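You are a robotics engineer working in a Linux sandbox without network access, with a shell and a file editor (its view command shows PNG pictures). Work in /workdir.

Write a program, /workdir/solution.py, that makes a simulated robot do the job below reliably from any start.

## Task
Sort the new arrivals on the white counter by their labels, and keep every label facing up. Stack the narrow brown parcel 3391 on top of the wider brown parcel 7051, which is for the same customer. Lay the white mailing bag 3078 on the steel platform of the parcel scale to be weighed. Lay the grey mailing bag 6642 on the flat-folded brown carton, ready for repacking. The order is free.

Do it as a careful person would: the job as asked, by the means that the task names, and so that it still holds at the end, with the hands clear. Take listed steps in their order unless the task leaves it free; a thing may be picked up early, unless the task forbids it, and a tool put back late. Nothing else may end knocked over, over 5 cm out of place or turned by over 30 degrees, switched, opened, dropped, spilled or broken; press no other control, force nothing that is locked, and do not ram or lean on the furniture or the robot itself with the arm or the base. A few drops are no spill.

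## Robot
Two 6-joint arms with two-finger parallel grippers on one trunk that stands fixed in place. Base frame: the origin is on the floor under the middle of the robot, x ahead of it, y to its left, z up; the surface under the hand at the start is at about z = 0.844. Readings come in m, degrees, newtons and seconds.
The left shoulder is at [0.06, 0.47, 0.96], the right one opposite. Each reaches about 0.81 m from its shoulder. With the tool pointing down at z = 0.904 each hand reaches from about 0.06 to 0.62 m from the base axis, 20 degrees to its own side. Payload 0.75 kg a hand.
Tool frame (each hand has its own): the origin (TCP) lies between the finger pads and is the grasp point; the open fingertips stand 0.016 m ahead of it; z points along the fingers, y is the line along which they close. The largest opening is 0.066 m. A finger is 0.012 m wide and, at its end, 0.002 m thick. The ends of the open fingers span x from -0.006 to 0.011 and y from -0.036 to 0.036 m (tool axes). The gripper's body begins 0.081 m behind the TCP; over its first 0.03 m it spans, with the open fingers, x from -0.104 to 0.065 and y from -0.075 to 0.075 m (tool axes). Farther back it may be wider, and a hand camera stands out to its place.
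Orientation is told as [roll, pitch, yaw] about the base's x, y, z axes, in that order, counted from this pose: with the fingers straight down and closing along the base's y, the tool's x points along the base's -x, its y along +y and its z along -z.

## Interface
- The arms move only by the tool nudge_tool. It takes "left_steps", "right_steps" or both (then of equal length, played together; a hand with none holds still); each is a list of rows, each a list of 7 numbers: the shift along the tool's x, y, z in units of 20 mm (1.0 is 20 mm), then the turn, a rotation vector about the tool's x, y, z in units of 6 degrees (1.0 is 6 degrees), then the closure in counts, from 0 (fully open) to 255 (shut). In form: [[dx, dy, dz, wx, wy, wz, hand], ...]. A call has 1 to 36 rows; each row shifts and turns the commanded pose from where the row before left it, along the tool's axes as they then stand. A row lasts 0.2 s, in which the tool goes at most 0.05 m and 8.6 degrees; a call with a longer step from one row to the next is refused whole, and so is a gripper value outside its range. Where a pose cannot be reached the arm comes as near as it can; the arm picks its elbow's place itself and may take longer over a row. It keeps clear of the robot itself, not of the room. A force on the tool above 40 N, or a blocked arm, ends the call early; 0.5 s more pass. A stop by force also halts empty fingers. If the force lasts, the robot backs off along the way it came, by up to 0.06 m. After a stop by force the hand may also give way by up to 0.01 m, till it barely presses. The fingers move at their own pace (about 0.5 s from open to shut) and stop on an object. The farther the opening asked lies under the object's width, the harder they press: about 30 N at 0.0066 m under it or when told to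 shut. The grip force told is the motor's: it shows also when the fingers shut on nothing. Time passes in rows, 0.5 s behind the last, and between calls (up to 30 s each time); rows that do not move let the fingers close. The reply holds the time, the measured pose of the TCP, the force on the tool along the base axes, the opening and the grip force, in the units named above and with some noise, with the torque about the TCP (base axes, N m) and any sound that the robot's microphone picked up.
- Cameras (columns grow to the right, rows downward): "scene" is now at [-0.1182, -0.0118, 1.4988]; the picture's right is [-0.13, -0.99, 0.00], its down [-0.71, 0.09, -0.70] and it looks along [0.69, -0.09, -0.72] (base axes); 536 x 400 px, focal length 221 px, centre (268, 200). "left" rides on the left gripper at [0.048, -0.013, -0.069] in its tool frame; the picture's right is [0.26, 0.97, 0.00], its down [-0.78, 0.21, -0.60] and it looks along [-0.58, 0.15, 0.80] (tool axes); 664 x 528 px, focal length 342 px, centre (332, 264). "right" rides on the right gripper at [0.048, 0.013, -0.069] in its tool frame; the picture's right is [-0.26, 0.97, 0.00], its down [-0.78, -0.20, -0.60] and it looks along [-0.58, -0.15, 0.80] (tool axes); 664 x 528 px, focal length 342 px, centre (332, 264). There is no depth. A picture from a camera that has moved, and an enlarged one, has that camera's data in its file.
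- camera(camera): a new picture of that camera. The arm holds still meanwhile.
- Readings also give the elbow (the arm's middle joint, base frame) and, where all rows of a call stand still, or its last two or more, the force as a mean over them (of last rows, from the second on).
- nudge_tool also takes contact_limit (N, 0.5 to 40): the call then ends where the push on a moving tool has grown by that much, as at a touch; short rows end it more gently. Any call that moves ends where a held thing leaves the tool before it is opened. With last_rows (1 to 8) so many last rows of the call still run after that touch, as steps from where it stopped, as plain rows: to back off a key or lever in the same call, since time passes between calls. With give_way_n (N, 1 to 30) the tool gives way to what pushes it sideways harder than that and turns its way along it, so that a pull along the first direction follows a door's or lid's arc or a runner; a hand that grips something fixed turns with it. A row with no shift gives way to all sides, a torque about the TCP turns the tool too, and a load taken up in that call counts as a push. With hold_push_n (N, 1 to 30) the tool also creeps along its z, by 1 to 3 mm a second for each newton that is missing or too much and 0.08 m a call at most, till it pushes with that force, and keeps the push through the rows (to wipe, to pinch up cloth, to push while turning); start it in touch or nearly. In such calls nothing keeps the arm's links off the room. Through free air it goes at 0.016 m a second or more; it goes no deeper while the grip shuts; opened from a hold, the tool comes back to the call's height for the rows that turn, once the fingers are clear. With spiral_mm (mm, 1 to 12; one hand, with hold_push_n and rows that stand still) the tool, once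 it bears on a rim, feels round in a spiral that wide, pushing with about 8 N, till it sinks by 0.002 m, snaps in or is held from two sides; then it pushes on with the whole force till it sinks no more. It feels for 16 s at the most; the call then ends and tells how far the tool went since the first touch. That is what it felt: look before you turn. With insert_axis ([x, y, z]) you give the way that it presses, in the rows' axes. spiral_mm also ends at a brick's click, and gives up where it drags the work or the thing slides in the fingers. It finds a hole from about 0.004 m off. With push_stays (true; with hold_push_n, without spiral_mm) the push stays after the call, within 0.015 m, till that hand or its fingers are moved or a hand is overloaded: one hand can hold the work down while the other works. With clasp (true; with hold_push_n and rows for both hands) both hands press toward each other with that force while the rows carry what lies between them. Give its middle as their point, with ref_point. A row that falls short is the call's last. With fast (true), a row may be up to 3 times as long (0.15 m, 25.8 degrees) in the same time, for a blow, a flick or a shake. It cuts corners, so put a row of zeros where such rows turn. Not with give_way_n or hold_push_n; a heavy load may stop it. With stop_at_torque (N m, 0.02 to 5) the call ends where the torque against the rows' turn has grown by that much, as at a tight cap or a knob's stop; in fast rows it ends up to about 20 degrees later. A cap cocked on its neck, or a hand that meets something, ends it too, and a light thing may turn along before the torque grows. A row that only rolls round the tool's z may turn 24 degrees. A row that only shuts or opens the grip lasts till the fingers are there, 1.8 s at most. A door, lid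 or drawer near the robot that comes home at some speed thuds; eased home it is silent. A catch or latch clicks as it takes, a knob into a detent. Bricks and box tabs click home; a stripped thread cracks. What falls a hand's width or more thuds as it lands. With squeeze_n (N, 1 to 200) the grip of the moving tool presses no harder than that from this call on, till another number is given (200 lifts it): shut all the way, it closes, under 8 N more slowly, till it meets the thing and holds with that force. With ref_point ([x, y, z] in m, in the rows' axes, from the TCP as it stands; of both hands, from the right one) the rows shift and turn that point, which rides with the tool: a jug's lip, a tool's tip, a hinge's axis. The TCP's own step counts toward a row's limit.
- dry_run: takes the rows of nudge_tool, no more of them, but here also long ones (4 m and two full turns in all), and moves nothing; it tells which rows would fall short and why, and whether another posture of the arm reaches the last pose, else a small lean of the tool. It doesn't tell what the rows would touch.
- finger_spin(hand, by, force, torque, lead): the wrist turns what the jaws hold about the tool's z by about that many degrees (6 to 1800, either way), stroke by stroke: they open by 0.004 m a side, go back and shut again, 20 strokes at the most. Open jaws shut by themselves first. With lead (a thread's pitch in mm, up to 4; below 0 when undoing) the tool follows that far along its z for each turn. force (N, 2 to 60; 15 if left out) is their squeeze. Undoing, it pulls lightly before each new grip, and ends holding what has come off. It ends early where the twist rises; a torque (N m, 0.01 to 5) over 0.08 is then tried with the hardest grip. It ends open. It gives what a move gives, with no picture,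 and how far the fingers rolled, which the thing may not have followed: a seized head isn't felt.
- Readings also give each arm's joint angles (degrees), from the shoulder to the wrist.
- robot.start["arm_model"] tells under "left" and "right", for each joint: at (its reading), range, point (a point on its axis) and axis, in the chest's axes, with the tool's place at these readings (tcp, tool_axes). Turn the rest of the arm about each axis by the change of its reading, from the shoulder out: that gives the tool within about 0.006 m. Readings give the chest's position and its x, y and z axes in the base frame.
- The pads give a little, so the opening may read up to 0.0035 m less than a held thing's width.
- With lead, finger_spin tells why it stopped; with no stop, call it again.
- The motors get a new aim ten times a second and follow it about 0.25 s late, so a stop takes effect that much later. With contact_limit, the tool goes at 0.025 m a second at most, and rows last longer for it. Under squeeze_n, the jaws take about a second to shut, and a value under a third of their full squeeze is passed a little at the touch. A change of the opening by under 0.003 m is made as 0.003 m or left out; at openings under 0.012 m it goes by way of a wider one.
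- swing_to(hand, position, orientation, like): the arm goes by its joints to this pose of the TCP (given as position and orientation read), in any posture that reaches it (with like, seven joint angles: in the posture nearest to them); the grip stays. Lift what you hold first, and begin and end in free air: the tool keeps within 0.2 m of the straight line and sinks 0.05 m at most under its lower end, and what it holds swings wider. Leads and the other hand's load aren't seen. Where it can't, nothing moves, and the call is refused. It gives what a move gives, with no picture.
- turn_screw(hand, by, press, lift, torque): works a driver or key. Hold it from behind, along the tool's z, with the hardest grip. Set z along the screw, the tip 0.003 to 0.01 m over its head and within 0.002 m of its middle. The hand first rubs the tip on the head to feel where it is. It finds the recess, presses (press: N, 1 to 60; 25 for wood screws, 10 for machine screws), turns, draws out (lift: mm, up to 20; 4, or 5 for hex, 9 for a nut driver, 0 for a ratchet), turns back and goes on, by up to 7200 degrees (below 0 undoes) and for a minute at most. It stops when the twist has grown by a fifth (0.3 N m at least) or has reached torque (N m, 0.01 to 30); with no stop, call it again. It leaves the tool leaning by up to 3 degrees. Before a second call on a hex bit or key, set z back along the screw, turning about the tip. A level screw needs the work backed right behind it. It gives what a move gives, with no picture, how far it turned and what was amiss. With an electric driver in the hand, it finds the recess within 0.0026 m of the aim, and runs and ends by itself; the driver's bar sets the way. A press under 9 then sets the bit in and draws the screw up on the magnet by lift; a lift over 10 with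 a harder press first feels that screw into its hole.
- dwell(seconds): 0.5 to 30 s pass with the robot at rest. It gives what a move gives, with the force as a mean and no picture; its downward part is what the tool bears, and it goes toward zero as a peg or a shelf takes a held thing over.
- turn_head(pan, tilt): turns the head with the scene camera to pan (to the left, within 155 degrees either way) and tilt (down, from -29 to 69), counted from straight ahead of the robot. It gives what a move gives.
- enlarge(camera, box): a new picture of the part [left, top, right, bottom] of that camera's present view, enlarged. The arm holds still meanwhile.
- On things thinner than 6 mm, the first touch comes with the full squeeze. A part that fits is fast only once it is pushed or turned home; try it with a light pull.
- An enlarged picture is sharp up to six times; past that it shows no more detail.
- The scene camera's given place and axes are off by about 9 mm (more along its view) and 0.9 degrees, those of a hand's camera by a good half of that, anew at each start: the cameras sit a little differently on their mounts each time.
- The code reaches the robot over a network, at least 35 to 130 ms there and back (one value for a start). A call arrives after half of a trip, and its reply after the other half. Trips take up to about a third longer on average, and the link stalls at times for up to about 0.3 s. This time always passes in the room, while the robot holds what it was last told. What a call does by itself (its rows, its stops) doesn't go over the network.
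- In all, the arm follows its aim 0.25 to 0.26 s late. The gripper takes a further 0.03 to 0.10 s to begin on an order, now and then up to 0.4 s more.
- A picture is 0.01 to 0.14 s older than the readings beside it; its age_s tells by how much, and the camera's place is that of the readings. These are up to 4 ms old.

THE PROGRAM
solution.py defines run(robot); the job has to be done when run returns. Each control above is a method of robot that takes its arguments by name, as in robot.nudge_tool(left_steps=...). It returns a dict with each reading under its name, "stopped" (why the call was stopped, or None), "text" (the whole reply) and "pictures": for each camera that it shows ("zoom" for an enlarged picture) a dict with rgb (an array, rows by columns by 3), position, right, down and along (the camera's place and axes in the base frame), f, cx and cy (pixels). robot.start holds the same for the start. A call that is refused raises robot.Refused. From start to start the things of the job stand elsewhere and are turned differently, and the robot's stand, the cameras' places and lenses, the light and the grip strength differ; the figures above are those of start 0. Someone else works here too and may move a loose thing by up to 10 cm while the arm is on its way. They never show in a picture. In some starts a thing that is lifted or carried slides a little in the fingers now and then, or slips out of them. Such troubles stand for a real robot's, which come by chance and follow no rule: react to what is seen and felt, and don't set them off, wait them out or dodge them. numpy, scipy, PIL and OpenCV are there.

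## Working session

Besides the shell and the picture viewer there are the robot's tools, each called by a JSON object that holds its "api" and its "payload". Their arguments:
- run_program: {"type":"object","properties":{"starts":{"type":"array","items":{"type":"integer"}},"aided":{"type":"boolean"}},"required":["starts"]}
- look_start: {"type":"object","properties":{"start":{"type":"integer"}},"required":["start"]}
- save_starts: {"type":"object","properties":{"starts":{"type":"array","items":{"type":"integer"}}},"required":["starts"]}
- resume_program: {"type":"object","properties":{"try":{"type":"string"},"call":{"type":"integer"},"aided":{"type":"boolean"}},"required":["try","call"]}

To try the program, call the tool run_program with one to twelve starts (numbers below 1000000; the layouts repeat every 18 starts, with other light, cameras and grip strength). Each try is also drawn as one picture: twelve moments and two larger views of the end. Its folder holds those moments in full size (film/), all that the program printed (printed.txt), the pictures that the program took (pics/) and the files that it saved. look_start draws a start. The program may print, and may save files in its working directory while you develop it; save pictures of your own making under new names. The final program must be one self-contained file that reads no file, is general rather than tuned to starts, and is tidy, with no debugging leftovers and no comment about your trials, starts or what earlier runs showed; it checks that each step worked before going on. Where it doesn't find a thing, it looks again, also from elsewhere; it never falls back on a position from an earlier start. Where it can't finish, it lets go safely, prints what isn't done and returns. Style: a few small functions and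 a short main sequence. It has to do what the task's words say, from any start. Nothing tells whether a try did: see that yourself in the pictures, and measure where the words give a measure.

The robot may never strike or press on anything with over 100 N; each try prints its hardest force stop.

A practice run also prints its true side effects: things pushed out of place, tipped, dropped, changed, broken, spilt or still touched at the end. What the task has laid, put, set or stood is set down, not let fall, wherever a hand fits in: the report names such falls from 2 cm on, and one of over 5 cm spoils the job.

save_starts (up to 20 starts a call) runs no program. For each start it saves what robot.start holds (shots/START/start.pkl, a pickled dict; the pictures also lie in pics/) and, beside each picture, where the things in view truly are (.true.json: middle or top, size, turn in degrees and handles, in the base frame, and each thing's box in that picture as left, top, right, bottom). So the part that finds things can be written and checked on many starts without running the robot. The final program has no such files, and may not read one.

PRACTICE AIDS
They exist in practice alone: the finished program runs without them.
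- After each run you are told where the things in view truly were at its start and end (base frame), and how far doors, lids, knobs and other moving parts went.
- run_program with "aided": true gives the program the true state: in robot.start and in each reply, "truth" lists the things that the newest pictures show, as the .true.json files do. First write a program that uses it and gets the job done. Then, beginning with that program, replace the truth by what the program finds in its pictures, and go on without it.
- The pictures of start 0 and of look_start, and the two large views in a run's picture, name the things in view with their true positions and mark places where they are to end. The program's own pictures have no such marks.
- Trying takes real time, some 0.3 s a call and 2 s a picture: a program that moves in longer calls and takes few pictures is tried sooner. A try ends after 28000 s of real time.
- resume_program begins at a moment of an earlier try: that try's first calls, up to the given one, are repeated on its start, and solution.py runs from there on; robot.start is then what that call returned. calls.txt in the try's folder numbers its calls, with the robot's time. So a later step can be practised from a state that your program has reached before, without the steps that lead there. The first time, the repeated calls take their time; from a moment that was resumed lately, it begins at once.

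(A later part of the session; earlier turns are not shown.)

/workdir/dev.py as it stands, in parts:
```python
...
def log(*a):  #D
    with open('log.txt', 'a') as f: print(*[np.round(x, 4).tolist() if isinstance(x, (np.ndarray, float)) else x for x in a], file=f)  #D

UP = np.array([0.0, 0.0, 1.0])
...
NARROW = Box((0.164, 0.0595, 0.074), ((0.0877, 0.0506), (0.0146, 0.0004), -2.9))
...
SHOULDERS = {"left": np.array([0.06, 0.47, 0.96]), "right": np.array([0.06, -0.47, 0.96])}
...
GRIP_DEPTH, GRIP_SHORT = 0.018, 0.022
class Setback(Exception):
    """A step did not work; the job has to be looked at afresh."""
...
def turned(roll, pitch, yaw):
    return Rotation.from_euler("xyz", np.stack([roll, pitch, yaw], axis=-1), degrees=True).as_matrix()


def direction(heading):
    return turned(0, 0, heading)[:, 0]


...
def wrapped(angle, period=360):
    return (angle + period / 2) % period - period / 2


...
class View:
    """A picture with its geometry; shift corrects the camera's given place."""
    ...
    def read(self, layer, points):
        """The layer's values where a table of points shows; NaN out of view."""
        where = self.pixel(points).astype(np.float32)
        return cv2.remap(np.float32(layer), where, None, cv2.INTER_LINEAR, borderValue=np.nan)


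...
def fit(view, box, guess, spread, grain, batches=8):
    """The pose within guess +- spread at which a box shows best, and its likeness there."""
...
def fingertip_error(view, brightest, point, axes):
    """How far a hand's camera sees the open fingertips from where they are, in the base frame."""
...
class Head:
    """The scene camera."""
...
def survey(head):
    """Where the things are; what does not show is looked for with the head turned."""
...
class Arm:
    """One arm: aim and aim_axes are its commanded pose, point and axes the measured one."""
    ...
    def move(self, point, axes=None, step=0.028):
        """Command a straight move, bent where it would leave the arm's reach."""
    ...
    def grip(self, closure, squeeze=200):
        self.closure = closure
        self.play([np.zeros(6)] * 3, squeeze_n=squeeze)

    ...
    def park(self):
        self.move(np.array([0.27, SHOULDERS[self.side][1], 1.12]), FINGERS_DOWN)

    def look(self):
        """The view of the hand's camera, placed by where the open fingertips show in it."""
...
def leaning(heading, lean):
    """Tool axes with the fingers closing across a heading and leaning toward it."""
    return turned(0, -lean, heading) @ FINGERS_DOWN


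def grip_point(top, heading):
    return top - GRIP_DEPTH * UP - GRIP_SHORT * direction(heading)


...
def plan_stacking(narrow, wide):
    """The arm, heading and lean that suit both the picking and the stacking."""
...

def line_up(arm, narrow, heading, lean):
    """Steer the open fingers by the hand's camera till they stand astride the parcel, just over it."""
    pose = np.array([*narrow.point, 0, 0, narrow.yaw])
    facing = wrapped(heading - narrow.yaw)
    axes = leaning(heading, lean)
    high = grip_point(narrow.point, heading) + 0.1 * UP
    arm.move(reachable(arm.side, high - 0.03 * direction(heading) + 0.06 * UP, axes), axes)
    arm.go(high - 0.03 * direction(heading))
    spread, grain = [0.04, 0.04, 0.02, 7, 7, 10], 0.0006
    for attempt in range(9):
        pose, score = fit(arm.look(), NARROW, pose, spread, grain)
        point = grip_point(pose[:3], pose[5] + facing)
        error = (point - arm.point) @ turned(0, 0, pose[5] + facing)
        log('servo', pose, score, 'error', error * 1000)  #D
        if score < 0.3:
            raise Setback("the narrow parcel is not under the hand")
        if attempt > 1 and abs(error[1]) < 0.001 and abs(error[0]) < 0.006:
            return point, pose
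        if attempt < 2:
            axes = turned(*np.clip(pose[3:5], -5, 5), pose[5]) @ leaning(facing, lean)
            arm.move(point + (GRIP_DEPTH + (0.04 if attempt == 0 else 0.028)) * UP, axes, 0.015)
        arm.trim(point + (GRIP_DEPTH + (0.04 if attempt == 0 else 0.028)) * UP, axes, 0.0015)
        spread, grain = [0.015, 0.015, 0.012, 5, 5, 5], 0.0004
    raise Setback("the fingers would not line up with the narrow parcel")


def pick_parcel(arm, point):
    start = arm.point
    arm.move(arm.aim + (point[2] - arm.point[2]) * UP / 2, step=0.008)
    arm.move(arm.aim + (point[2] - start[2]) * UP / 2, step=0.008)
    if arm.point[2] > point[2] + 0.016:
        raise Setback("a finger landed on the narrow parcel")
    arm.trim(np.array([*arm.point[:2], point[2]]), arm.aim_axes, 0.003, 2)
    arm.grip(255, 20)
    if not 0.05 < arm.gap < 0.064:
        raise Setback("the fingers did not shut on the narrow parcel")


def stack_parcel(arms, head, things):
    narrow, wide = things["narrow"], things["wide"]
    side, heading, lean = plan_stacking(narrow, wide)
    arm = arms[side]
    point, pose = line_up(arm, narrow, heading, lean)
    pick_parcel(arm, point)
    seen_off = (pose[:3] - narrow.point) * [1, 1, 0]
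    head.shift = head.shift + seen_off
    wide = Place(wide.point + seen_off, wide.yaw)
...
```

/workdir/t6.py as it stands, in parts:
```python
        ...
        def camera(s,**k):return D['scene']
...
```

```bash
cd /workdir && for k in 2 3 7; do echo "== $k"; sed -n '/^plan/,/^panorama/p' runs/010_start$k/log.txt | head -42 | grep -v "^look" | cut -c1-200; done; grep -h ^look runs/010_start2/log.txt
```

```text
== 2
plan (np.float64(0.0010752000224366054), 'right', np.float64(67.32426537826233), 30)
  r 13.8 aim [0.2746, -0.1766, 1.06] err [-1.9, -4.9, 0.6] [-0.1, 0.2, -0.4] F [-6.5, -9.1, -6.0] gap 0.0661 0.0 q [48, -18, 0, 114, 11, 56, -22]  
  r 15.0 aim [0.2746, -0.1766, 1.0] err [0.7, -1.2, 9.8] [0.6, -0.5, 0.1] F [0.1, 1.6, 7.3] gap 0.0661 0.0 q [48, -16, 0, 122, 13, 45, -26]  
  r 15.8 aim [0.274, -0.1757, 0.9922] err [2.4, -1.4, 7.5] [0.6, -0.5, -0.2] F [2.2, -0.1, 8.2] gap 0.0661 0.0 q [48, -15, 0, 123, 14, 43, -26]  
servo [0.3128, -0.0911, 0.898, -2.6007, -2.0828, -115.1131] 0.5748 error [71.3399, 3.5905, -119.6969]
  r 17.8 aim [0.3034, -0.111, 0.938] err [-1.9, -5.6, 1.5] [-0.1, 0.0, -0.0] F [-7.3, -11.4, -0.2] gap 0.0661 0.0 q [52, 3, 0, 116, 14, 36, -22]  
  r 18.5 aim [0.305, -0.1065, 0.9368] err [-1.0, -5.2, 0.9] [-0.1, 0.1, -0.1] F [-7.8, -10.9, -0.3] gap 0.0661 0.0 q [52, 4, 0, 114, 14, 36, -22]  
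servo [0.319, -0.1026, 0.91, -4.5813, 0.6549, -116.6254] 0.3353 error [-7.1066, -9.3218, -45.747]
  r 19.8 aim [0.3091, -0.1222, 0.938] err [1.1, 2.0, -0.3] [-0.4, -0.1, 0.4] F [8.2, 12.8, 3.1] gap 0.0657 0.1 q [49, 2, 0, 117, 20, 33, -28]  
  r 20.5 aim [0.3083, -0.1239, 0.9382] err [1.0, 1.8, -0.7] [-0.2, -0.2, 0.3] F [9.2, 13.0, 3.2] gap 0.0661 0.1 q [49, 2, 0, 118, 20, 33, -28]  
servo [0.3189, -0.1174, 0.9197, -3.7633, -3.472, -117.3519] 0.4351 error [-13.3944, -6.3692, -35.7917]
  r 21.6 aim [0.3079, -0.1357, 0.9463] err [2.2, 2.8, -5.1] [-0.5, 0.1, -0.1] F [8.5, 11.1, -1.6] gap 0.0661 0.0 q [48, 1, 0, 119, 20, 34, -28]  
  r 22.3 aim [0.3069, -0.1389, 0.9515] err [2.3, 3.2, -5.5] [-0.3, 0.2, -0.0] F [8.7, 11.4, -2.5] gap 0.0661 0.0 q [48, 0, 0, 119, 20, 35, -28]  
  r 23.1 aim [0.3066, -0.1399, 0.9529] err [2.1, 1.9, -4.5] [-0.3, 0.2, -0.1] F [9.4, 11.8, -2.3] gap 0.0661 0.1 q [48, -1, 0, 119, 20, 35, -28]  
servo [0.3144, -0.1258, 0.9218, -5.6476, -1.6809, -117.3506] 0.5896 error [-8.5736, 0.55, -44.5976]
  r 24.1 aim [0.303, -0.1458, 0.954] err [2.1, 2.4, -4.6] [-0.4, 0.1, -0.2] F [8.5, 10.5, -3.1] gap 0.0661 0.1 q [47, -2, 0, 120, 20, 36, -29]  
  r 24.9 aim [0.3024, -0.1474, 0.9543] err [2.3, 2.2, -4.8] [-0.4, 0.1, -0.1] F [8.7, 12.0, -2.4] gap 0.0661 0.1 q [47, -2, 0, 120, 21, 36, -29]  
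servo [0.3143, -0.1257, 0.9213, -5.3854, -1.4111, -117.4397] 0.5943 error [-0.2914, 0.478, -46.1839]
  r 26.3 aim [0.3024, -0.1474, 0.9312] err [0.2, -0.1, 7.2] [0.5, -0.7, 0.1] F [1.7, 2.2, 7.3] gap 0.0661 0.0 q [47, -2, 0, 123, 23, 32, -32]  
  r 27.5 aim [0.3024, -0.1474, 0.9082] err [7.3, 3.4, 26.3] [2.5, -3.2, 0.2] F [-1.2, -4.3, 25.5] gap 0.0661 0.0 q [47, -2, 0, 124, 26, 27, -37]  
  l 28.6 aim [0.27, 0.47, 1.12] err [1.2, 2.2, -2.5] [-0.9, 0.6, 0.2] F [10.4, -0.4, 6.6] gap 0.0661 0.0 q [-2, -26, 0, 104, 1, 103, -1]  
  l 30.0 aim [0.27, 0.47, 1.22] err [-4.1, 4.6, -3.1] [-0.9, -0.1, 0.2] F [-8.5, -2.0, -12.4] gap 0.0661 0.0 q [-2, -21, 0, 80, 1, 121, -2]  
  r 31.1 aim [0.3024, -0.1474, 0.9082] err [8.1, 3.4, 26.0] [2.7, -3.5, 0.3] F [-0.4, -3.9, 23.9] gap 0.0661 0.2 q [47, -2, 0, 124, 27, 27, -37]  
  r 32.5 aim [0.3024, -0.1474, 1.0082] err [0.9, -1.1, -10.2] [-1.0, 0.6, -0.2] F [0.9, -1.3, -9.5] gap 0.0661 0.1 q [47, -6, 0, 115, 17, 46, -24]  
  l 33.9 aim [0.27, 0.47, 1.12] err [1.8, 1.6, -3.1] [-1.0, 0.9, 0.0] F [8.9, 1.9, 7.9] gap 0.0661 0.0 q [-1, -26, 0, 104, 1, 103, -1]  
  r 37.0 aim [0.27, -0.47, 1.12] err [-2.1, 1.4, -2.9] [1.0, -0.3, 0.3] F [-8.2, 0.9, -10.7] gap 0.0661 0.1 q [-1, -28, 0, 105, 1, 102, -1]  
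panorama [0.3979, -0.4377, 0.8502, 0.0, 0.0, 95.5675] 0.9389 [-0.0171, -0.0, 0.0183]
== 3
plan (np.float64(0.7133115795948675), 'left', np.float64(224.60551236623962), 40)
  l 16.1 aim [0.3416, 0.1505, 1.06] err [-0.4, 2.8, 2.5] [0.0, -0.6, 0.5] F [-14.0, 9.5, -6.5] gap 0.0659 0.0 q [31, 15, 0, 79, 39, 96, -103]  
  l 17.2 aim [0.3416, 0.1505, 1.0] err [0.2, 0.9, 7.4] [-0.5, -0.7, -0.2] F [1.8, 0.1, 6.6] gap 0.0659 0.1 q [32, 17, 0, 87, 39, 88, -110]  
  l 18.0 aim [0.3414, 0.1499, 0.9941] err [0.9, 0.9, 7.2] [-0.4, -0.7, -0.2] F [1.9, 0.9, 6.5] gap 0.0659 0.0 q [32, 17, 0, 87, 39, 87, -110]  
servo [0.3065, 0.1084, 0.9324, -2.7936, 2.0648, 44.5165] 0.4956 error [33.2857, 5.1124, -86.8535]
  l 19.4 aim [0.3222, 0.1238, 0.9724] err [1.5, 0.8, 5.9] [-0.1, -0.8, -0.2] F [2.4, 0.0, 6.4] gap 0.0659 0.3 q [35, 18, 0, 92, 42, 80, -113]  
  l 20.2 aim [0.3209, 0.1232, 0.9678] err [2.4, 0.7, 5.9] [-0.4, -0.7, -0.2] F [3.0, 1.0, 5.6] gap 0.0659 0.0 q [35, 18, 0, 93, 42, 79, -114]  
  l 20.9 aim [0.32, 0.1231, 0.9668] err [2.1, 0.5, 5.4] [-0.3, -0.7, -0.2] F [3.6, -0.2, 5.9] gap 0.0659 0.1 q [35, 18, 0, 93, 42, 79, -114]  
servo [0.3061, 0.1094, 0.9305, -5.5266, 0.4855, 45.7708] 0.4354 error [-0.6782, -1.5383, -59.6879]
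  l 22.1 aim [0.3215, 0.1252, 0.9585] err [2.3, -0.1, -2.2] [0.2, 0.6, -0.2] F [9.9, -6.2, 1.4] gap 0.0659 0.0 q [35, 18, 0, 96, 43, 75, -116]  
  l 22.8 aim [0.3196, 0.1252, 0.9603] err [2.5, 0.1, -6.3] [0.4, 0.8, -0.1] F [13.5, -7.6, -0.6] gap 0.0659 0.1 q [35, 18, 0, 96, 43, 75, -116]  
  l 23.6 aim [0.3191, 0.1251, 0.9639] err [2.6, 0.1, -9.7] [0.5, 0.9, 0.0] F [8.7, -4.7, -5.3] gap 0.0659 0.1 q [35, 18, 0, 96, 42, 75, -115]  
  l 24.6 aim [0.3189, 0.1251, 0.9673] err [1.7, 1.1, -9.5] [0.6, 1.0, 0.2] F [4.7, -2.6, -7.9] gap 0.0659 0.0 q [35, 17, 0, 96, 42, 75, -115]  
  l 25.3 aim [0.3196, 0.1242, 0.9679] err [0.2, 1.3, -10.2] [0.7, 1.1, 0.2] F [1.2, -0.3, -8.4] gap 0.0659 0.0 q [35, 17, 0, 96, 42, 75, -115]  
servo [0.3069, 0.1104, 0.9304, -4.6174, 0.7306, 46.0885] 0.4541 error [-2.1267, 1.1989, -45.3382]
  l 26.4 aim [0.3215, 0.1248, 0.9684] err [-0.7, 0.2, -8.5] [0.6, 0.8, -0.0] F [-3.0, 0.8, -7.4] gap 0.0659 0.1 q [35, 17, 0, 96, 42, 75, -115]  
  l 27.1 aim [0.3226, 0.1257, 0.9672] err [-0.7, 0.5, -7.0] [0.6, 0.8, 0.1] F [-3.3, 0.8, -6.7] gap 0.0659 0.0 q [35, 17, 0, 96, 42, 75, -115]  
  l 27.9 aim [0.3228, 0.1257, 0.9657] err [-0.9, 0.5, -5.5] [0.5, 0.7, -0.1] F [3.3, -2.3, -2.8] gap 0.0659 0.1 q [35, 17, 0, 96, 42, 75, -115]  
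  l 28.6 aim [0.3229, 0.1257, 0.9643] err [-1.0, 0.5, -4.2] [0.4, 0.6, -0.2] F [5.2, -4.3, -1.5] gap 0.0659 0.0 q [35, 17, 0, 96, 42, 75, -115]  
servo [0.3067, 0.1105, 0.9304, -4.7732, 0.6307, 46.0167] 0.4514 error [-0.106, -0.0438, -47.6646]
  l 30.1 aim [0.3229, 0.1257, 0.9404] err [0.5, -0.4, 6.9] [-0.4, -0.7, -0.3] F [2.4, -0.3, 7.8] gap 0.0659 0.0 q [35, 18, 0, 98, 43, 72, -118]  
  l 31.3 aim [0.3229, 0.1257, 0.9166] err [2.5, -2.2, 28.8] [-1.8, -0.3, 1.3] F [4.6, 6.6, 32.9] gap 0.0659 0.3 q [35, 18, 0, 99, 45, 71, -119]  
  l 32.4 aim [0.3229, 0.1257, 0.9166] err [2.6, -2.4, 28.8] [-1.9, -0.3, 1.4] F [5.1, 6.3, 32.0] gap 0.0659 0.3 q [35, 18, 0, 99, 45, 71, -119]  
  l 33.8 aim [0.3229, 0.1257, 1.0166] err [1.1, -0.7, -12.4] [0.7, 1.2, 0.2] F [0.2, 0.0, -8.5] gap 0.0659 0.1 q [35, 15, 0, 90, 41, 82, -109]  
  r 34.9 aim [0.27, -0.47, 1.12] err [1.6, -3.5, -2.9] [1.1, 0.2, -0.1] F [11.2, 0.8, 6.5] gap 0.0659 0.0 q [-2, -27, 0, 105, 1, 102, -2]  
  r 36.3 aim [0.27, -0.47, 1.22] err [-3.0, -5.4, -2.9] [1.1, -0.2, -0.2] F [-7.9, 1.9, -14.3] gap 0.0659 0.1 q [-3, -21, 0, 80, 1, 121, -2]  
  l 42.0 aim [0.27, 0.47, 1.12] err [-0.7, -1.7, -6.0] [-1.0, 0.3, -0.4] F [-1.5, -1.1, -9.1] gap 0.0659 0.1 q [0, -27, 0, 106, 1, 102, -1]  
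  r 43.4 aim [0.27, -0.47, 1.12] err [3.2, -2.7, -2.4] [1.3, 0.7, -0.0] F [10.9, -1.7, 9.5] gap 0.0659 0.0 q [-2, -26, 0, 104, 1, 103, -2]  
panorama [0.4206, -0.2836, 0.849, 0.0, 0.0, -65.6829] 0.9564 [-0.0249, -0.0, 0.0266]
== 7
plan (np.float64(0.8506469426706209), 'left', np.float64(-4.974110243629861), 50)
  l 14.3 aim [0.3594, 0.0594, 1.06] err [-2.0, 6.8, 2.1] [0.1, 0.6, -0.0] F [-5.7, 16.3, -4.6] gap 0.066 0.2 q [70, 12, 0, 87, -49, 65, 80]  
  l 15.4 aim [0.3594, 0.0594, 1.0] err [1.2, -1.3, 6.9] [-0.7, -0.0, 0.3] F [0.8, -2.8, 6.6] gap 0.066 0.0 q [70, 16, 0, 93, -54, 59, 90]  
  l 16.2 aim [0.3584, 0.0605, 0.9945] err [1.0, -0.8, 7.3] [-0.6, -0.1, 0.4] F [1.9, -2.4, 7.7] gap 0.066 0.2 q [70, 16, 0, 94, -55, 58, 91]  
servo [0.4009, 0.072, 0.9077, -3.5499, 6.1355, -0.3946] 0.4296 error [19.438, 12.6127, -112.0867]
  l 17.9 aim [0.3789, 0.0722, 0.9477] err [-0.4, -2.7, 8.8] [-0.7, -0.6, -0.3] F [-0.3, -1.6, 5.3] gap 0.066 0.1 q [66, 19, 0, 96, -52, 52, 96]  
  l 18.7 aim [0.3793, 0.0743, 0.9407] err [0.1, -3.2, 8.1] [-0.9, -0.1, 0.0] F [-0.1, -4.2, 6.3] gap 0.066 0.0 q [65, 20, 0, 96, -52, 52, 97]  
  l 19.5 aim [0.3789, 0.0752, 0.9398] err [0.1, -2.6, 6.2] [-0.7, -0.1, 0.0] F [0.2, -4.7, 5.0] gap 0.066 0.1 q [65, 20, 0, 97, -53, 51, 97]  
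  l 20.2 aim [0.3788, 0.0748, 0.9412] err [0.2, -2.1, 4.7] [-0.6, -0.1, 0.1] F [-0.8, 1.0, 3.8] gap 0.066 0.0 q [65, 20, 0, 97, -53, 51, 97]  
  l 21.1 aim [0.3788, 0.0744, 0.9426] err [0.1, -1.7, 3.1] [-0.6, -0.1, -0.0] F [0.2, 0.7, 0.6] gap 0.066 0.1 q [65, 20, 0, 97, -52, 51, 97]  
servo [0.4026, 0.0769, 0.9112, -4.8252, 2.6455, -0.5828] 0.5173 error [1.636, 4.4426, -52.5109]
  l 22.1 aim [0.3806, 0.0771, 0.9392] err [0.9, -0.6, 1.6] [-0.1, 0.3, 0.3] F [3.6, -9.1, 2.1] gap 0.066 0.1 q [65, 20, 0, 99, -57, 50, 102]  
  l 22.9 aim [0.3798, 0.0776, 0.9379] err [1.3, -0.6, 1.2] [-0.2, 0.2, 0.2] F [4.0, -9.4, 2.9] gap 0.066 0.0 q [65, 20, 0, 100, -57, 50, 102]  
servo [0.4032, 0.0785, 0.9121, -4.6143, 2.6512, -0.4287] 0.4894 error [0.0728, 1.6577, -44.9753]
  l 24.0 aim [0.3799, 0.079, 0.9387] err [0.4, -0.4, -2.1] [0.1, 0.3, 0.1] F [5.3, -11.3, 1.0] gap 0.066 0.0 q [65, 20, 0, 100, -57, 50, 102]  
  l 24.8 aim [0.3806, 0.079, 0.9415] err [-0.6, -0.2, -5.2] [0.3, 0.5, -0.1] F [2.6, -5.6, -3.3] gap 0.066 0.0 q [65, 20, 0, 100, -57, 50, 102]  
  l 25.6 aim [0.3816, 0.0789, 0.9446] err [-2.3, 0.6, -9.2] [0.8, 0.7, -0.2] F [-1.0, 4.3, -6.5] gap 0.066 0.0 q [65, 20, 0, 100, -57, 50, 101]  
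  l 26.4 aim [0.3831, 0.0782, 0.9484] err [-3.1, 0.3, -11.0] [0.8, 0.7, -0.3] F [-2.2, 4.9, -7.7] gap 0.066 0.0 q [65, 20, 0, 100, -56, 50, 100]  
servo [0.4025, 0.0789, 0.9122, -4.406, 2.4763, -0.4816] 0.4808 error [0.505, 0.5488, -43.1819]
  l 27.8 aim [0.3831, 0.0782, 0.9268] err [-0.7, -2.6, 8.2] [-0.9, -0.2, 0.1] F [0.1, -3.1, 6.1] gap 0.066 0.0 q [65, 20, 0, 100, -58, 48, 104]  
  l 29.0 aim [0.3831, 0.0782, 0.9052] err [3.8, -6.1, 22.6] [-0.8, -2.0, -1.3] F [0.4, -6.3, 15.7] gap 0.066 0.1 q [65, 21, 0, 101, -62, 47, 107]  
  l 30.2 aim [0.3831, 0.0782, 0.9052] err [3.8, -6.1, 22.6] [-0.8, -2.0, -1.3] F [-0.1, -6.4, 15.6] gap 0.066 0.0 q [65, 21, 0, 101, -62, 47, 107]  
  l 31.5 aim [0.3831, 0.0782, 1.0052] err [-0.2, 0.3, -15.0] [1.3, 0.8, -0.2] F [1.0, 1.0, -8.6] gap 0.066 0.0 q [65, 16, 0, 94, -51, 55, 91]  
  r 32.7 aim [0.27, -0.47, 1.12] err [3.5, -3.3, -3.5] [0.9, 0.9, -0.3] F [6.1, 1.0, -2.3] gap 0.066 0.1 q [-2, -26, 0, 104, 1, 102, -1]  
  r 34.2 aim [0.27, -0.47, 1.22] err [-1.7, -2.5, -2.7] [0.8, -0.1, -0.1] F [-9.6, 1.8, -16.1] gap 0.066 0.0 q [-2, -20, 0, 79, 1, 121, -1]  
  l 38.0 aim [0.27, 0.47, 1.12] err [-0.7, 1.1, -2.5] [-1.0, 0.2, 0.0] F [-5.3, -0.9, -10.5] gap 0.066 0.1 q [-1, -27, 0, 105, 1, 102, -1]  
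  r 39.4 aim [0.27, -0.47, 1.12] err [1.7, -2.7, 1.0] [1.0, 0.8, -0.3] F [10.9, 0.2, 9.6] gap 0.066 0.1 q [-2, -26, 0, 104, 1, 103, -1]  
panorama [0.4111, -0.3351, 0.8497, 0.0, 0.0, -93.053] 0.9443 [0.0207, -0.0, -0.0222]
look [3.3019, -10.7051, -17.3381]
look [-10.0247, -5.4939, 16.8398]
look [-9.3602, -5.7551, 16.9352]
look [-9.5943, -5.6483, 16.7032]
look [-9.7494, -5.6838, 16.7902]
```

View /workdir/runs/010_start0/film.png

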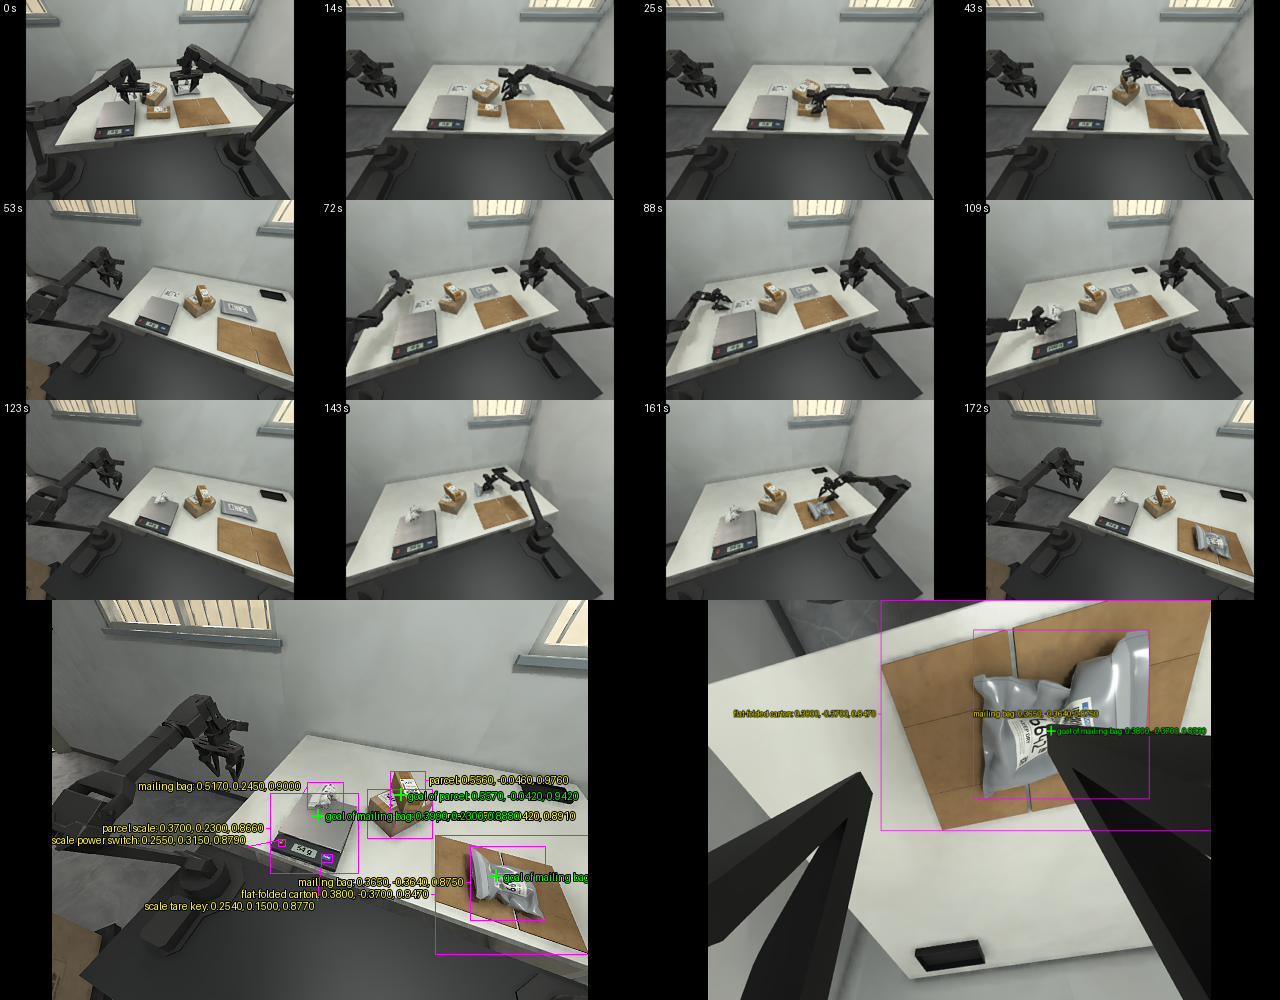

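```bash
cd /workdir && python3 - <<'E'
s=open('dev.py').read()
a=s.index('def line_up');b=s.index('def stack_parcel')
s=s[:a]+'''def line_up(arm, narrow, heading, lean):
    """Steer the open fingers by the hand's camera till they stand astride the parcel, just over it.

    Each correction ends in the same straight descent, so that friction bears the same way as on the way in.
    """
    pose = np.array([*narrow.point, 0, 0, narrow.yaw])
    facing = wrapped(heading - narrow.yaw)
    axes = leaning(heading, lean)
    aim = grip_point(narrow.point, heading) + 0.09 * UP - 0.02 * direction(heading)
    spread, grain = [0.04, 0.04, 0.02, 7, 7, 10], 0.0006
    for attempt in range(9):
        arm.move(aim + (0.035 if attempt else 0.08) * UP, axes)
        arm.move(aim, step=0.012)
        pose, score = fit(arm.look(), NARROW, pose, spread, grain)
        point = grip_point(pose[:3], pose[5] + facing)
        error = point + (GRIP_DEPTH + (0.024 if attempt else 0.036)) * UP - arm.point
        along, across, _ = error @ turned(0, 0, pose[5] + facing)
        log('servo', pose, score, 'error', np.array([along, across, error[2]]) * 1000)  #D
        if score < 0.3:
            raise Setback("the narrow parcel is not under the hand")
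        if attempt > 1 and abs(across) < 0.0007 and abs(along) < 0.006 and error[2] > -0.008:
            return point, pose
        if attempt < 2:
            axes = turned(*np.clip(pose[3:5], -5, 5), pose[5]) @ leaning(facing, lean)
        aim = arm.aim + error
        spread, grain = [0.015, 0.015, 0.012, 5, 5, 5], 0.0004
    raise Setback("the fingers would not line up with the narrow parcel")


def pick_parcel(arm, point):
    depth = arm.point[2] - point[2]
    arm.move(arm.aim - depth / 2 * UP, step=0.006)
    if arm.point[2] > point[2] + depth / 2 + 0.005:
        raise Setback("a finger landed on the narrow parcel")
    arm.move(arm.aim - (arm.point[2] - point[2]) * UP, step=0.006)
    arm.grip(255, 20)
    if not 0.05 < arm.gap < 0.064:
        raise Setback("the fingers did not shut on the narrow parcel")


'''+s[b:]
open('dev.py','w').write(s)
E
cat > p4.py <<'E'
def run(robot):
    arms = {side: Arm(robot, side) for side in SHOULDERS}
    head = Head(robot)
    for arm in arms.values():
        arm.park()
    things = survey(head)
    narrow, wide = things["narrow"], things["wide"]
    side, heading, lean = plan_stacking(narrow, wide)
    arm = arms[side]
    point, pose = line_up(arm, narrow, heading, lean)
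    facing = wrapped(heading - narrow.yaw)
    sh = -fingertip_error(View(robot.camera(camera=side)['pictures'][side]), arm.brightest, arm.point, arm.axes) @ arm.axes
    def chk(name):
        v=View(robot.camera(camera=side)['pictures'][side], arm.axes@sh)
        p,sc=fit(v,NARROW,pose,[0.01,0.01,0.008,4,4,4],0.0004)
        log('CHK',name,side,lean,round(facing),p,sc,(grip_point(p[:3],p[5]+facing)+GRIP_DEPTH*UP-arm.point)@turned(0,0,p[5]+facing)*1000,arm.gap)
    chk('hover')
    arm.move(arm.aim-(arm.point[2]-pose[2]-0.008)*UP,step=0.005);chk('in')
    arm.grip(255,10);chk('shut')
    arm.grip(0);chk('open')
    arm.move(arm.aim+0.08*UP)
E
cat dev.py p4.py > solution.py; for k in 0 2 7; do echo "== $k"; grep -n -E "^(THING|  patch|find_box|bag seen|target seen|panorama)" runs/010_start$k/log.txt | cut -c1-130 | head -40 | tail -28; done | head -60
```

```text
== 0
16:THING platform [0.3873, 0.2269, 0.888] 88.3842
17:THING white [0.606, 0.184, 0.869] 90.0
18:THING grey [0.6198, -0.3411, 0.869] 91.273
44:find_box 0.199 0.844 [0.5598, -0.041, 0.9346, 0.0, 0.0, -39.2304] 0.4585
54:panorama [0.371, -0.3695, 0.85, 0.0, 0.0, 88.97] 0.9391 [-0.0038, 0.013, 0.0211]
55:find_box 0.199 0.844 [0.5769, 0.0019, 0.932, 0.0, 0.0, 31.7761] 0.2882
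56:find_box 0.164 0.844 [0.6535, -0.0586, 0.924, 0.0, 0.0, 19.5855] 0.4461
57:find_box 0.36 0.844 [0.371, -0.3694, 0.8499, 0.0, 0.0, 88.9011] 0.9389
59:  patch [0.6232, 0.2016, 0.869] 2213 1.0 0.9345
60:  patch [0.7317, -0.0698, 0.869] 1913 0.2656 0.8458
61:  patch [0.6348, -0.3277, 0.869] 1857 1.0 0.6746
62:  patch [0.6369, 0.0096, 0.869] 974 0.4022 0.9127
63:  patch [0.2561, 0.2437, 0.869] 803 0.6546 0.9502
64:panorama [0.6434, -0.0389, 0.8676, 0.0, 0.0, 142.9465] 0.3316 [-0.0038, 0.013, 0.0211]
65:find_box 0.199 0.844 [0.6687, -0.0673, 0.9345, 0.0, 0.0, 166.273] 0.2803
66:find_box 0.164 0.844 [0.6528, -0.0642, 0.924, 0.0, 0.0, 19.1691] 0.4484
67:find_box 0.36 0.844 [0.6529, -0.0446, 0.8559, 0.0, 0.0, 141.3236] 0.3058
69:  patch [0.6211, 0.2008, 0.869] 2184 1.0 0.936
70:  patch [0.7295, -0.0793, 0.869] 1856 0.2742 0.8425
71:  patch [0.6362, -0.3286, 0.869] 1812 0.9823 0.6678
72:  patch [0.63, 0.0049, 0.869] 809 0.4147 0.8884
73:  patch [0.2496, 0.2413, 0.869] 758 0.5941 0.9184
74:panorama [0.374, -0.3681, 0.8475, 0.0, 0.0, 88.7449] 0.9473 [-0.0062, 0.0138, 0.0236]
75:find_box 0.199 0.844 [0.5617, -0.0388, 0.9358, 0.0, 0.0, -40.3971] 0.4566
76:find_box 0.164 0.844 [0.6894, -0.0397, 0.924, 0.0, 0.0, -158.2102] 0.4281
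77:find_box 0.164 0.938 [0.5623, -0.0436, 1.0134, 0.0, 0.0, -159.1031] 0.7564
78:find_box 0.36 0.844 [0.3717, -0.3671, 0.8499, 0.0, 0.0, 88.7492] 0.9472
79:  patch [0.6288, 0.2049, 0.869] 2188 1.0 0.9306
== 2
16:THING platform [0.3835, 0.1676, 0.888] 89.7731
17:THING white [0.601, 0.131, 0.869] 90.0
18:THING grey [0.6209, -0.3973, 0.869] 92.6025
50:panorama [0.3979, -0.4377, 0.8502, 0.0, 0.0, 95.5675] 0.9389 [-0.0171, -0.0, 0.0183]
51:find_box 0.199 0.844 [0.519, -0.1068, 0.9356, 0.0, 0.0, -105.3652] 0.6435
52:find_box 0.164 0.844 [0.3032, -0.1395, 0.9122, 0.0, 0.0, -114.0061] 0.799
53:find_box 0.36 0.844 [0.3983, -0.438, 0.8497, 0.0, 0.0, -84.4887] 0.9391
55:  patch [0.6154, -0.1286, 0.869] 3372 0.4442 0.8804
56:  patch [0.6218, -0.3949, 0.869] 2346 1.0 0.6621
57:  patch [0.6017, 0.1344, 0.869] 2174 1.0 0.9297
58:  patch [0.3243, -0.1726, 0.869] 1441 0.4809 0.8408
59:  patch [0.2376, 0.167, 0.869] 809 0.626 0.9934
60:THING narrow [0.299, -0.1382, 0.918] -114.0061
61:THING wide [0.5164, -0.1064, 0.938] -105.3652
62:THING carton [0.398, -0.4378, 0.85] -84.4887
63:THING platform [0.3836, 0.1674, 0.888] 89.7297
64:THING white [0.601, 0.131, 0.869] 90.0
65:THING grey [0.6209, -0.3969, 0.869] 92.7263
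70:  patch [0.7348, 0.2123, 0.869] 11138 0.7522 1.2514
71:  patch [0.624, -0.0989, 0.869] 1947 0.2745 0.8641
72:  patch [0.7875, 0.4313, 0.869] 338 0.1927 1.5156
73:bag seen [0.7339, 0.2276, 0.869] 18.9353
78:  patch [0.7651, 0.1826, 0.869] 2434 0.6427 1.5615
79:  patch [0.6017, 0.1347, 0.869] 2210 1.0 0.9178
80:  patch [0.7299, 0.3032, 0.869] 958 0.211 2.715
81:  patch [0.8827, 0.2541, 0.869] 395 0.5525 1.3046
82:bag seen [0.601, 0.131, 0.869] 90.0
87:  patch [0.7366, 0.2135, 0.869] 10991 0.7537 1.1922
== 7
16:THING white [0.62, 0.278, 0.869] 90.0
```

{"api": "run_program", "payload": {"starts": [0,2,3,7]}}

```text
start 0: the program ran to its end; ended at 28 s after 28 calls; force stops 0; side effects: none; picture: runs/011_start0/film.png
truly, at the start (base frame, m): parcel middle [0.368, -0.059, 0.881], turned 175.0 degrees; parcel middle [0.557, -0.042, 0.891], turned -128.0 degrees; mailing bag middle [0.624, 0.198, 0.854]; scale platform top [0.399, 0.23, 0.888], turned -90.0 degrees; mailing bag middle [0.641, -0.33, 0.857]; flat-folded carton middle [0.38, -0.37, 0.847], turned -90.0 degrees; scale tare key middle [0.254, 0.15, 0.877], slid to -0.0 (shut 0.0, open 0.002); parcel scale middle [0.37, 0.23, 0.866], turned -90.0 degrees; scale power switch middle [0.255, 0.315, 0.879], turned to 12.0 degrees (shut -12.0, open 12.0)
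truly, at the end (base frame, m): parcel middle [0.367, -0.059, 0.881], turned 175.0 degrees; parcel middle [0.557, -0.042, 0.891], turned -128.0 degrees; mailing bag middle [0.624, 0.198, 0.854]; scale platform top [0.399, 0.23, 0.888], turned -90.0 degrees; mailing bag middle [0.641, -0.33, 0.857]; flat-folded carton middle [0.38, -0.37, 0.847], turned -90.0 degrees; scale tare key middle [0.254, 0.15, 0.877], slid to -0.0 (shut 0.0, open 0.002); scale power switch middle [0.255, 0.315, 0.879], turned to 12.0 degrees (shut -12.0, open 12.0); parcel scale middle [0.37, 0.23, 0.866], turned -90.0 degrees
truly, parts that move: scale tare key slides from 0 (shut) to 2 (open) mm: -0 at the start, -0 to -0 on the way, -0 at the end; scale power switch turns from -12 (shut) to 12 (open) degrees: 12 at the start, 12 to 12 on the way, 12 at the end

start 2: the program ran to its end; ended at 39 s after 37 calls; force stops 0; side effects: none; picture: runs/011_start2/film.png
truly, at the start (base frame, m): parcel middle [0.309, -0.114, 0.881], turned 157.0 degrees; parcel middle [0.531, -0.09, 0.891], turned 164.0 degrees; mailing bag middle [0.624, 0.148, 0.854]; scale platform top [0.399, 0.18, 0.888], turned -90.0 degrees; mailing bag middle [0.638, -0.382, 0.855]; flat-folded carton middle [0.413, -0.419, 0.847], turned -85.0 degrees; scale tare key middle [0.254, 0.1, 0.877], slid to -0.0 (shut 0.0, open 0.002); parcel scale middle [0.37, 0.18, 0.866], turned -90.0 degrees; scale power switch middle [0.255, 0.265, 0.879], turned to 12.0 degrees (shut -12.0, open 12.0)
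truly, at the end (base frame, m): parcel middle [0.343, -0.142, 0.881], turned 163.0 degrees; parcel middle [0.531, -0.09, 0.891], turned 164.0 degrees; mailing bag middle [0.624, 0.148, 0.854]; scale platform top [0.399, 0.18, 0.888], turned -90.0 degrees; mailing bag middle [0.638, -0.382, 0.855]; flat-folded carton middle [0.413, -0.419, 0.847], turned -85.0 degrees; scale tare key middle [0.254, 0.1, 0.877], slid to -0.0 (shut 0.0, open 0.002); scale power switch middle [0.255, 0.265, 0.879], turned to 12.0 degrees (shut -12.0, open 12.0); parcel scale middle [0.37, 0.18, 0.866], turned -90.0 degrees
truly, parts that move: scale tare key slides from 0 (shut) to 2 (open) mm: -0 at the start, -0 to -0 on the way, -0 at the end; scale power switch turns from -12 (shut) to 12 (open) degrees: 12 at the start, 12 to 12 on the way, 12 at the end

start 3: the program crashed; ended at 20 s after 16 calls; force stops 0; side effects: none; picture: runs/011_start3/film.png
truly, at the start (base frame, m): parcel middle [0.308, 0.119, 0.881], turned -46.0 degrees; parcel middle [0.656, 0.138, 0.891], turned 90.0 degrees; mailing bag middle [0.624, 0.349, 0.854]; scale platform top [0.399, 0.38, 0.888], turned -90.0 degrees; mailing bag middle [0.639, -0.183, 0.854]; flat-folded carton middle [0.421, -0.277, 0.847], turned 114.0 degrees; scale tare key middle [0.254, 0.3, 0.877], slid to -0.0 (shut 0.0, open 0.002); parcel scale middle [0.37, 0.38, 0.866], turned -90.0 degrees; scale power switch middle [0.255, 0.465, 0.879], turned to 12.0 degrees (shut -12.0, open 12.0)
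truly, at the end (base frame, m): parcel middle [0.328, 0.061, 0.881], turned -47.0 degrees; parcel middle [0.656, 0.138, 0.891], turned 90.0 degrees; mailing bag middle [0.624, 0.349, 0.854]; scale platform top [0.399, 0.38, 0.888], turned -90.0 degrees; mailing bag middle [0.639, -0.183, 0.854]; flat-folded carton middle [0.421, -0.277, 0.847], turned 114.0 degrees; scale tare key middle [0.254, 0.3, 0.877], slid to -0.0 (shut 0.0, open 0.002); parcel scale middle [0.37, 0.38, 0.866], turned -90.0 degrees; scale power switch middle [0.255, 0.465, 0.879], turned to 12.0 degrees (shut -12.0, open 12.0)
truly, parts that move: scale tare key slides from 0 (shut) to 2 (open) mm: -0 at the start, -0 to -0 on the way, -0 at the end; scale power switch turns from -12 (shut) to 12 (open) degrees: 12 at the start, 12 to 12 on the way, 12 at the end
Traceback (most recent call last):
  File "solution.py", line 565, in run
    point, pose = line_up(arm, narrow, heading, lean)
                  ~~~~~~~^^^^^^^^^^^^^^^^^^^^^^^^^^^^
  File "solution.py", line 435, in line_up
    raise Setback("the narrow parcel is not under the hand")
<run_path>.Setback: the narrow parcel is not under the hand

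start 7: the program ran to its end; ended at 34 s after 31 calls; force stops 0; side effects: none; picture: runs/011_start7/film.png
truly, at the start (base frame, m): parcel middle [0.403, 0.067, 0.881], turned -96.0 degrees; parcel middle [0.655, 0.071, 0.891], turned 1.0 degrees; mailing bag middle [0.624, 0.299, 0.854]; scale platform top [0.399, 0.33, 0.888], turned -90.0 degrees; mailing bag middle [0.638, -0.232, 0.855]; flat-folded carton middle [0.392, -0.323, 0.847], turned -94.0 degrees; scale tare key middle [0.254, 0.25, 0.877], slid to -0.0 (shut 0.0, open 0.002); parcel scale middle [0.37, 0.33, 0.866], turned -90.0 degrees; scale power switch middle [0.255, 0.415, 0.879], turned to 12.0 degrees (shut -12.0, open 12.0)
truly, at the end (base frame, m): parcel middle [0.403, 0.067, 0.881], turned -96.0 degrees; parcel middle [0.655, 0.071, 0.891], turned 1.0 degrees; mailing bag middle [0.624, 0.299, 0.854]; mailing bag middle [0.638, -0.232, 0.855]; flat-folded carton middle [0.392, -0.323, 0.847], turned -94.0 degrees; scale tare key middle [0.254, 0.25, 0.877], slid to -0.0 (shut 0.0, open 0.002); parcel scale middle [0.37, 0.33, 0.866], turned -90.0 degrees; scale power switch middle [0.255, 0.415, 0.879], turned to 12.0 degrees (shut -12.0, open 12.0)
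truly, parts that move: scale tare key slides from 0 (shut) to 2 (open) mm: -0 at the start, -0 to -0 on the way, -0 at the end; scale power switch turns from -12 (shut) to 12 (open) degrees: 12 at the start, 12 to 12 on the way, 12 at the end
```

```bash
cd /workdir && for k in 0 2 3 7; do echo "== $k"; grep -E "^(plan|servo|CHK|look)" runs/011_start$k/log.txt | cut -c1-170; done; tail -9 runs/011_start7/log.txt | cut -c1-170; ls runs/011_start2/pics | grep png | tr '\n' ' '
```

```text
== 0
plan (np.float64(0.3723537768777157), 'right', np.float64(84.25228139462024), 30)
look [4.4866, -1.3643, -0.7701]
servo [0.3692, -0.0531, 0.9213, -0.2943, -0.0213, -95.3687] 0.6545 error [36.3134, -15.0194, -40.6476]
look [4.1934, -1.3867, -1.1454]
servo [0.3677, -0.0519, 0.9211, -0.1879, -1.591, -95.0522] 0.5737 error [0.5216, 2.586, -11.6785]
look [4.4039, -1.5511, -0.9623]
servo [0.3676, -0.054, 0.9221, -1.3568, -0.8853, -95.0327] 0.6154 error [-1.6466, -0.532, 1.4846]
CHK hover right 30 -180 [0.3676, -0.0539, 0.9221, -1.1592, -0.8196, -95.1019] 0.6137 [-1.5702, -0.4427, -22.504] 0.066
CHK in right 30 -180 [0.3668, -0.0527, 0.9214, 0.1166, 0.0231, -95.1174] 0.5551 [-1.1925, 0.6292, -8.0707] 0.066
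CHK shut right 30 -180 [0.3666, -0.0531, 0.9215, -0.4928, -0.2672, -95.3664] 0.5363 [-2.0116, 0.3589, -6.7122] 0.0601
CHK open right 30 -180 [0.3664, -0.0537, 0.9219, -0.5322, -0.3938, -95.4193] 0.5707 [-2.6966, 0.4946, -6.2926] 0.066
== 2
plan (np.float64(0.0023636500598480477), 'right', np.float64(67.5508334210503), 30)
look [3.6409, -11.1428, -17.8206]
servo [0.3129, -0.0905, 0.8981, -5.2925, -2.2185, -115.2277] 0.5877 error [62.8642, 3.6598, -63.829]
look [-9.8067, -5.5508, 17.1178]
servo [0.3195, -0.1015, 0.91, -4.6389, 0.6966, -116.153] 0.3221 error [-11.1495, -10.4765, -3.0223]
look [-10.2131, -5.352, 17.4555]
servo [0.3168, -0.1165, 0.9181, -0.3292, -1.1915, -116.7744] 0.4821 error [-13.9835, -4.052, 5.5126]
look [-10.0131, -5.6813, 16.9482]
servo [0.3126, -0.1257, 0.9208, -4.7861, -1.6802, -116.6175] 0.5519 error [-10.1377, -1.5725, 7.5009]
look [-9.7405, -5.6851, 16.7848]
servo [0.3091, -0.1298, 0.9218, -4.9256, -1.6119, -117.0099] 0.5655 error [-3.5795, 0.7035, 2.2078]
look [-9.8723, -5.5544, 16.4949]
servo [0.3091, -0.1303, 0.9217, -4.8893, -1.7089, -117.0153] 0.5652 error [-1.4917, -0.1257, 1.8583]
CHK hover right 30 -180 [0.3092, -0.1301, 0.9216, -4.6338, -1.6412, -117.0938] 0.5668 [-1.3134, -0.0698, -22.1597] 0.0661
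CHK in right 30 -180 [0.3117, -0.1278, 0.9199, -5.114, -1.4139, -117.73] 0.5454 [0.9252, -0.9005, -17.0259] 0.0657
CHK shut right 30 -180 [0.3191, -0.1403, 0.9251, -3.2435, -3.9991, -114.46] 0.3316 [-8.6485, -16.0331, -12.0672] 0.0239
CHK open right 30 -180 [0.311, -0.1399, 0.9262, -1.1444, -4.0636, -119.7473] 0.1031 [-10.698, -6.7578, -10.2247] 0.0654
== 3
plan (np.float64(0.7109867330555044), 'left', np.float64(224.6769477727058), 40)
look [-1.7703, -3.777, 5.712]
servo [0.3053, 0.108, 0.9319, -4.8628, 0.1988, 45.2632] 0.467 error [24.9858, 5.3763, -28.7083]
look [-1.6218, -3.5201, 5.6303]
servo [0.298, 0.1195, 0.9204, -9.292, -4.3979, 49.5983] 0.1306 error [-3.7495, -16.7304, -22.8022]
== 7
plan (np.float64(0.8518897326986784), 'left', np.float64(-4.854546885109943), 50)
look [0.3262, 1.8651, 9.3534]
servo [0.4057, 0.0714, 0.9073, -2.8862, 6.9903, -0.0601] 0.4136 error [13.8068, 13.7992, -53.9507]
look [0.4489, 1.9283, 9.5535]
servo [0.4009, 0.077, 0.9122, -5.493, 2.8472, -0.7309] 0.4989 error [-3.8302, 6.2254, -8.0185]
look [0.0602, 1.8506, 9.6655]
servo [0.4033, 0.0793, 0.9122, -4.4748, 2.5551, -0.4402] 0.4663 error [-0.2879, 1.1081, 1.8456]
look [0.4071, 1.7285, 9.3079]
servo [0.4027, 0.0791, 0.9127, -5.013, 2.8098, -0.1433] 0.4762 error [0.1678, 0.2103, -0.6477]
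CHK hover left 50 0 [0.4026, 0.0791, 0.9129, -5.5444, 2.8386, -0.2566] 0.4778 [0.1052, 0.3325, -24.359] 0.066
CHK in left 50 0 [0.4045, 0.0802, 0.9115, -4.9502, 2.516, -0.4415] 0.434 [0.3242, 3.1617, -17.4225] 0.066
CHK shut left 50 0 [0.404, 0.0802, 0.9111, -4.1767, 2.1194, -0.4548] 0.3375 [0.1921, 3.5092, -16.6591] 0.0
CHK open left 50 0 [0.4048, 0.0801, 0.9112, -4.689, 2.6755, -0.6071] 0.4201 [0.6025, 3.6596, -17.0455] 0.0659
servo [0.4027, 0.0791, 0.9127, -5.013, 2.8098, -0.1433] 0.4762 error [0.1678, 0.2103, -0.6477]
CHK hover left 50 0 [0.4026, 0.0791, 0.9129, -5.5444, 2.8386, -0.2566] 0.4778 [0.1052, 0.3325, -24.359] 0.066
  l 25.0 aim [0.379, 0.0795, 0.9132] err [3.2, -2.3, 15.7] [-0.7, -1.3, -0.3] F [1.8, -3.8, 12.0] gap 0.066 0.0 q [65, 20, 0, 102, -61, 48, 106]  
CHK in left 50 0 [0.4045, 0.0802, 0.9115, -4.9502, 2.516, -0.4415] 0.434 [0.3242, 3.1617, -17.4225] 0.066
  l 30.3 aim [0.379, 0.0795, 0.9132] err [2.8, -2.6, 14.6] [-1.0, -1.2, -0.2] F [-1.6, 3.8, 8.6] gap 0.0 0.0 q [65, 21, 0, 102, -61, 47, 107]  
CHK shut left 50 0 [0.404, 0.0802, 0.9111, -4.1767, 2.1194, -0.4548] 0.3375 [0.1921, 3.5092, -16.6591] 0.0
  l 32.2 aim [0.379, 0.0795, 0.9132] err [3.2, -2.8, 15.0] [-0.5, -1.4, -0.7] F [-0.6, 3.0, 9.2] gap 0.0659 0.0 q [65, 21, 0, 102, -62, 47, 106]  
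CHK open left 50 0 [0.4048, 0.0801, 0.9112, -4.689, 2.6755, -0.6071] 0.4201 [0.6025, 3.6596, -17.0455] 0.0659
  l 33.6 aim [0.379, 0.0795, 0.9932] err [-0.6, 1.1, -16.3] [1.5, 0.9, 0.1] F [0.0, 0.6, -8.7] gap 0.0659 0.0 q [65, 16, 0, 96, -52, 54, 93]  
000_left.png 000_right.png 000_scene.png 005_scene.png 006_zoom.png 007_zoom.png 008_zoom.png 009_zoom.png 010_zoom.png 011_zoom.png 015_right.png 018_right.png 022_right.png 025_right.png 029_right.png 032_right.png 033_right.png 034_right.png 036_right.png 039_right.png 041_right.png 
```

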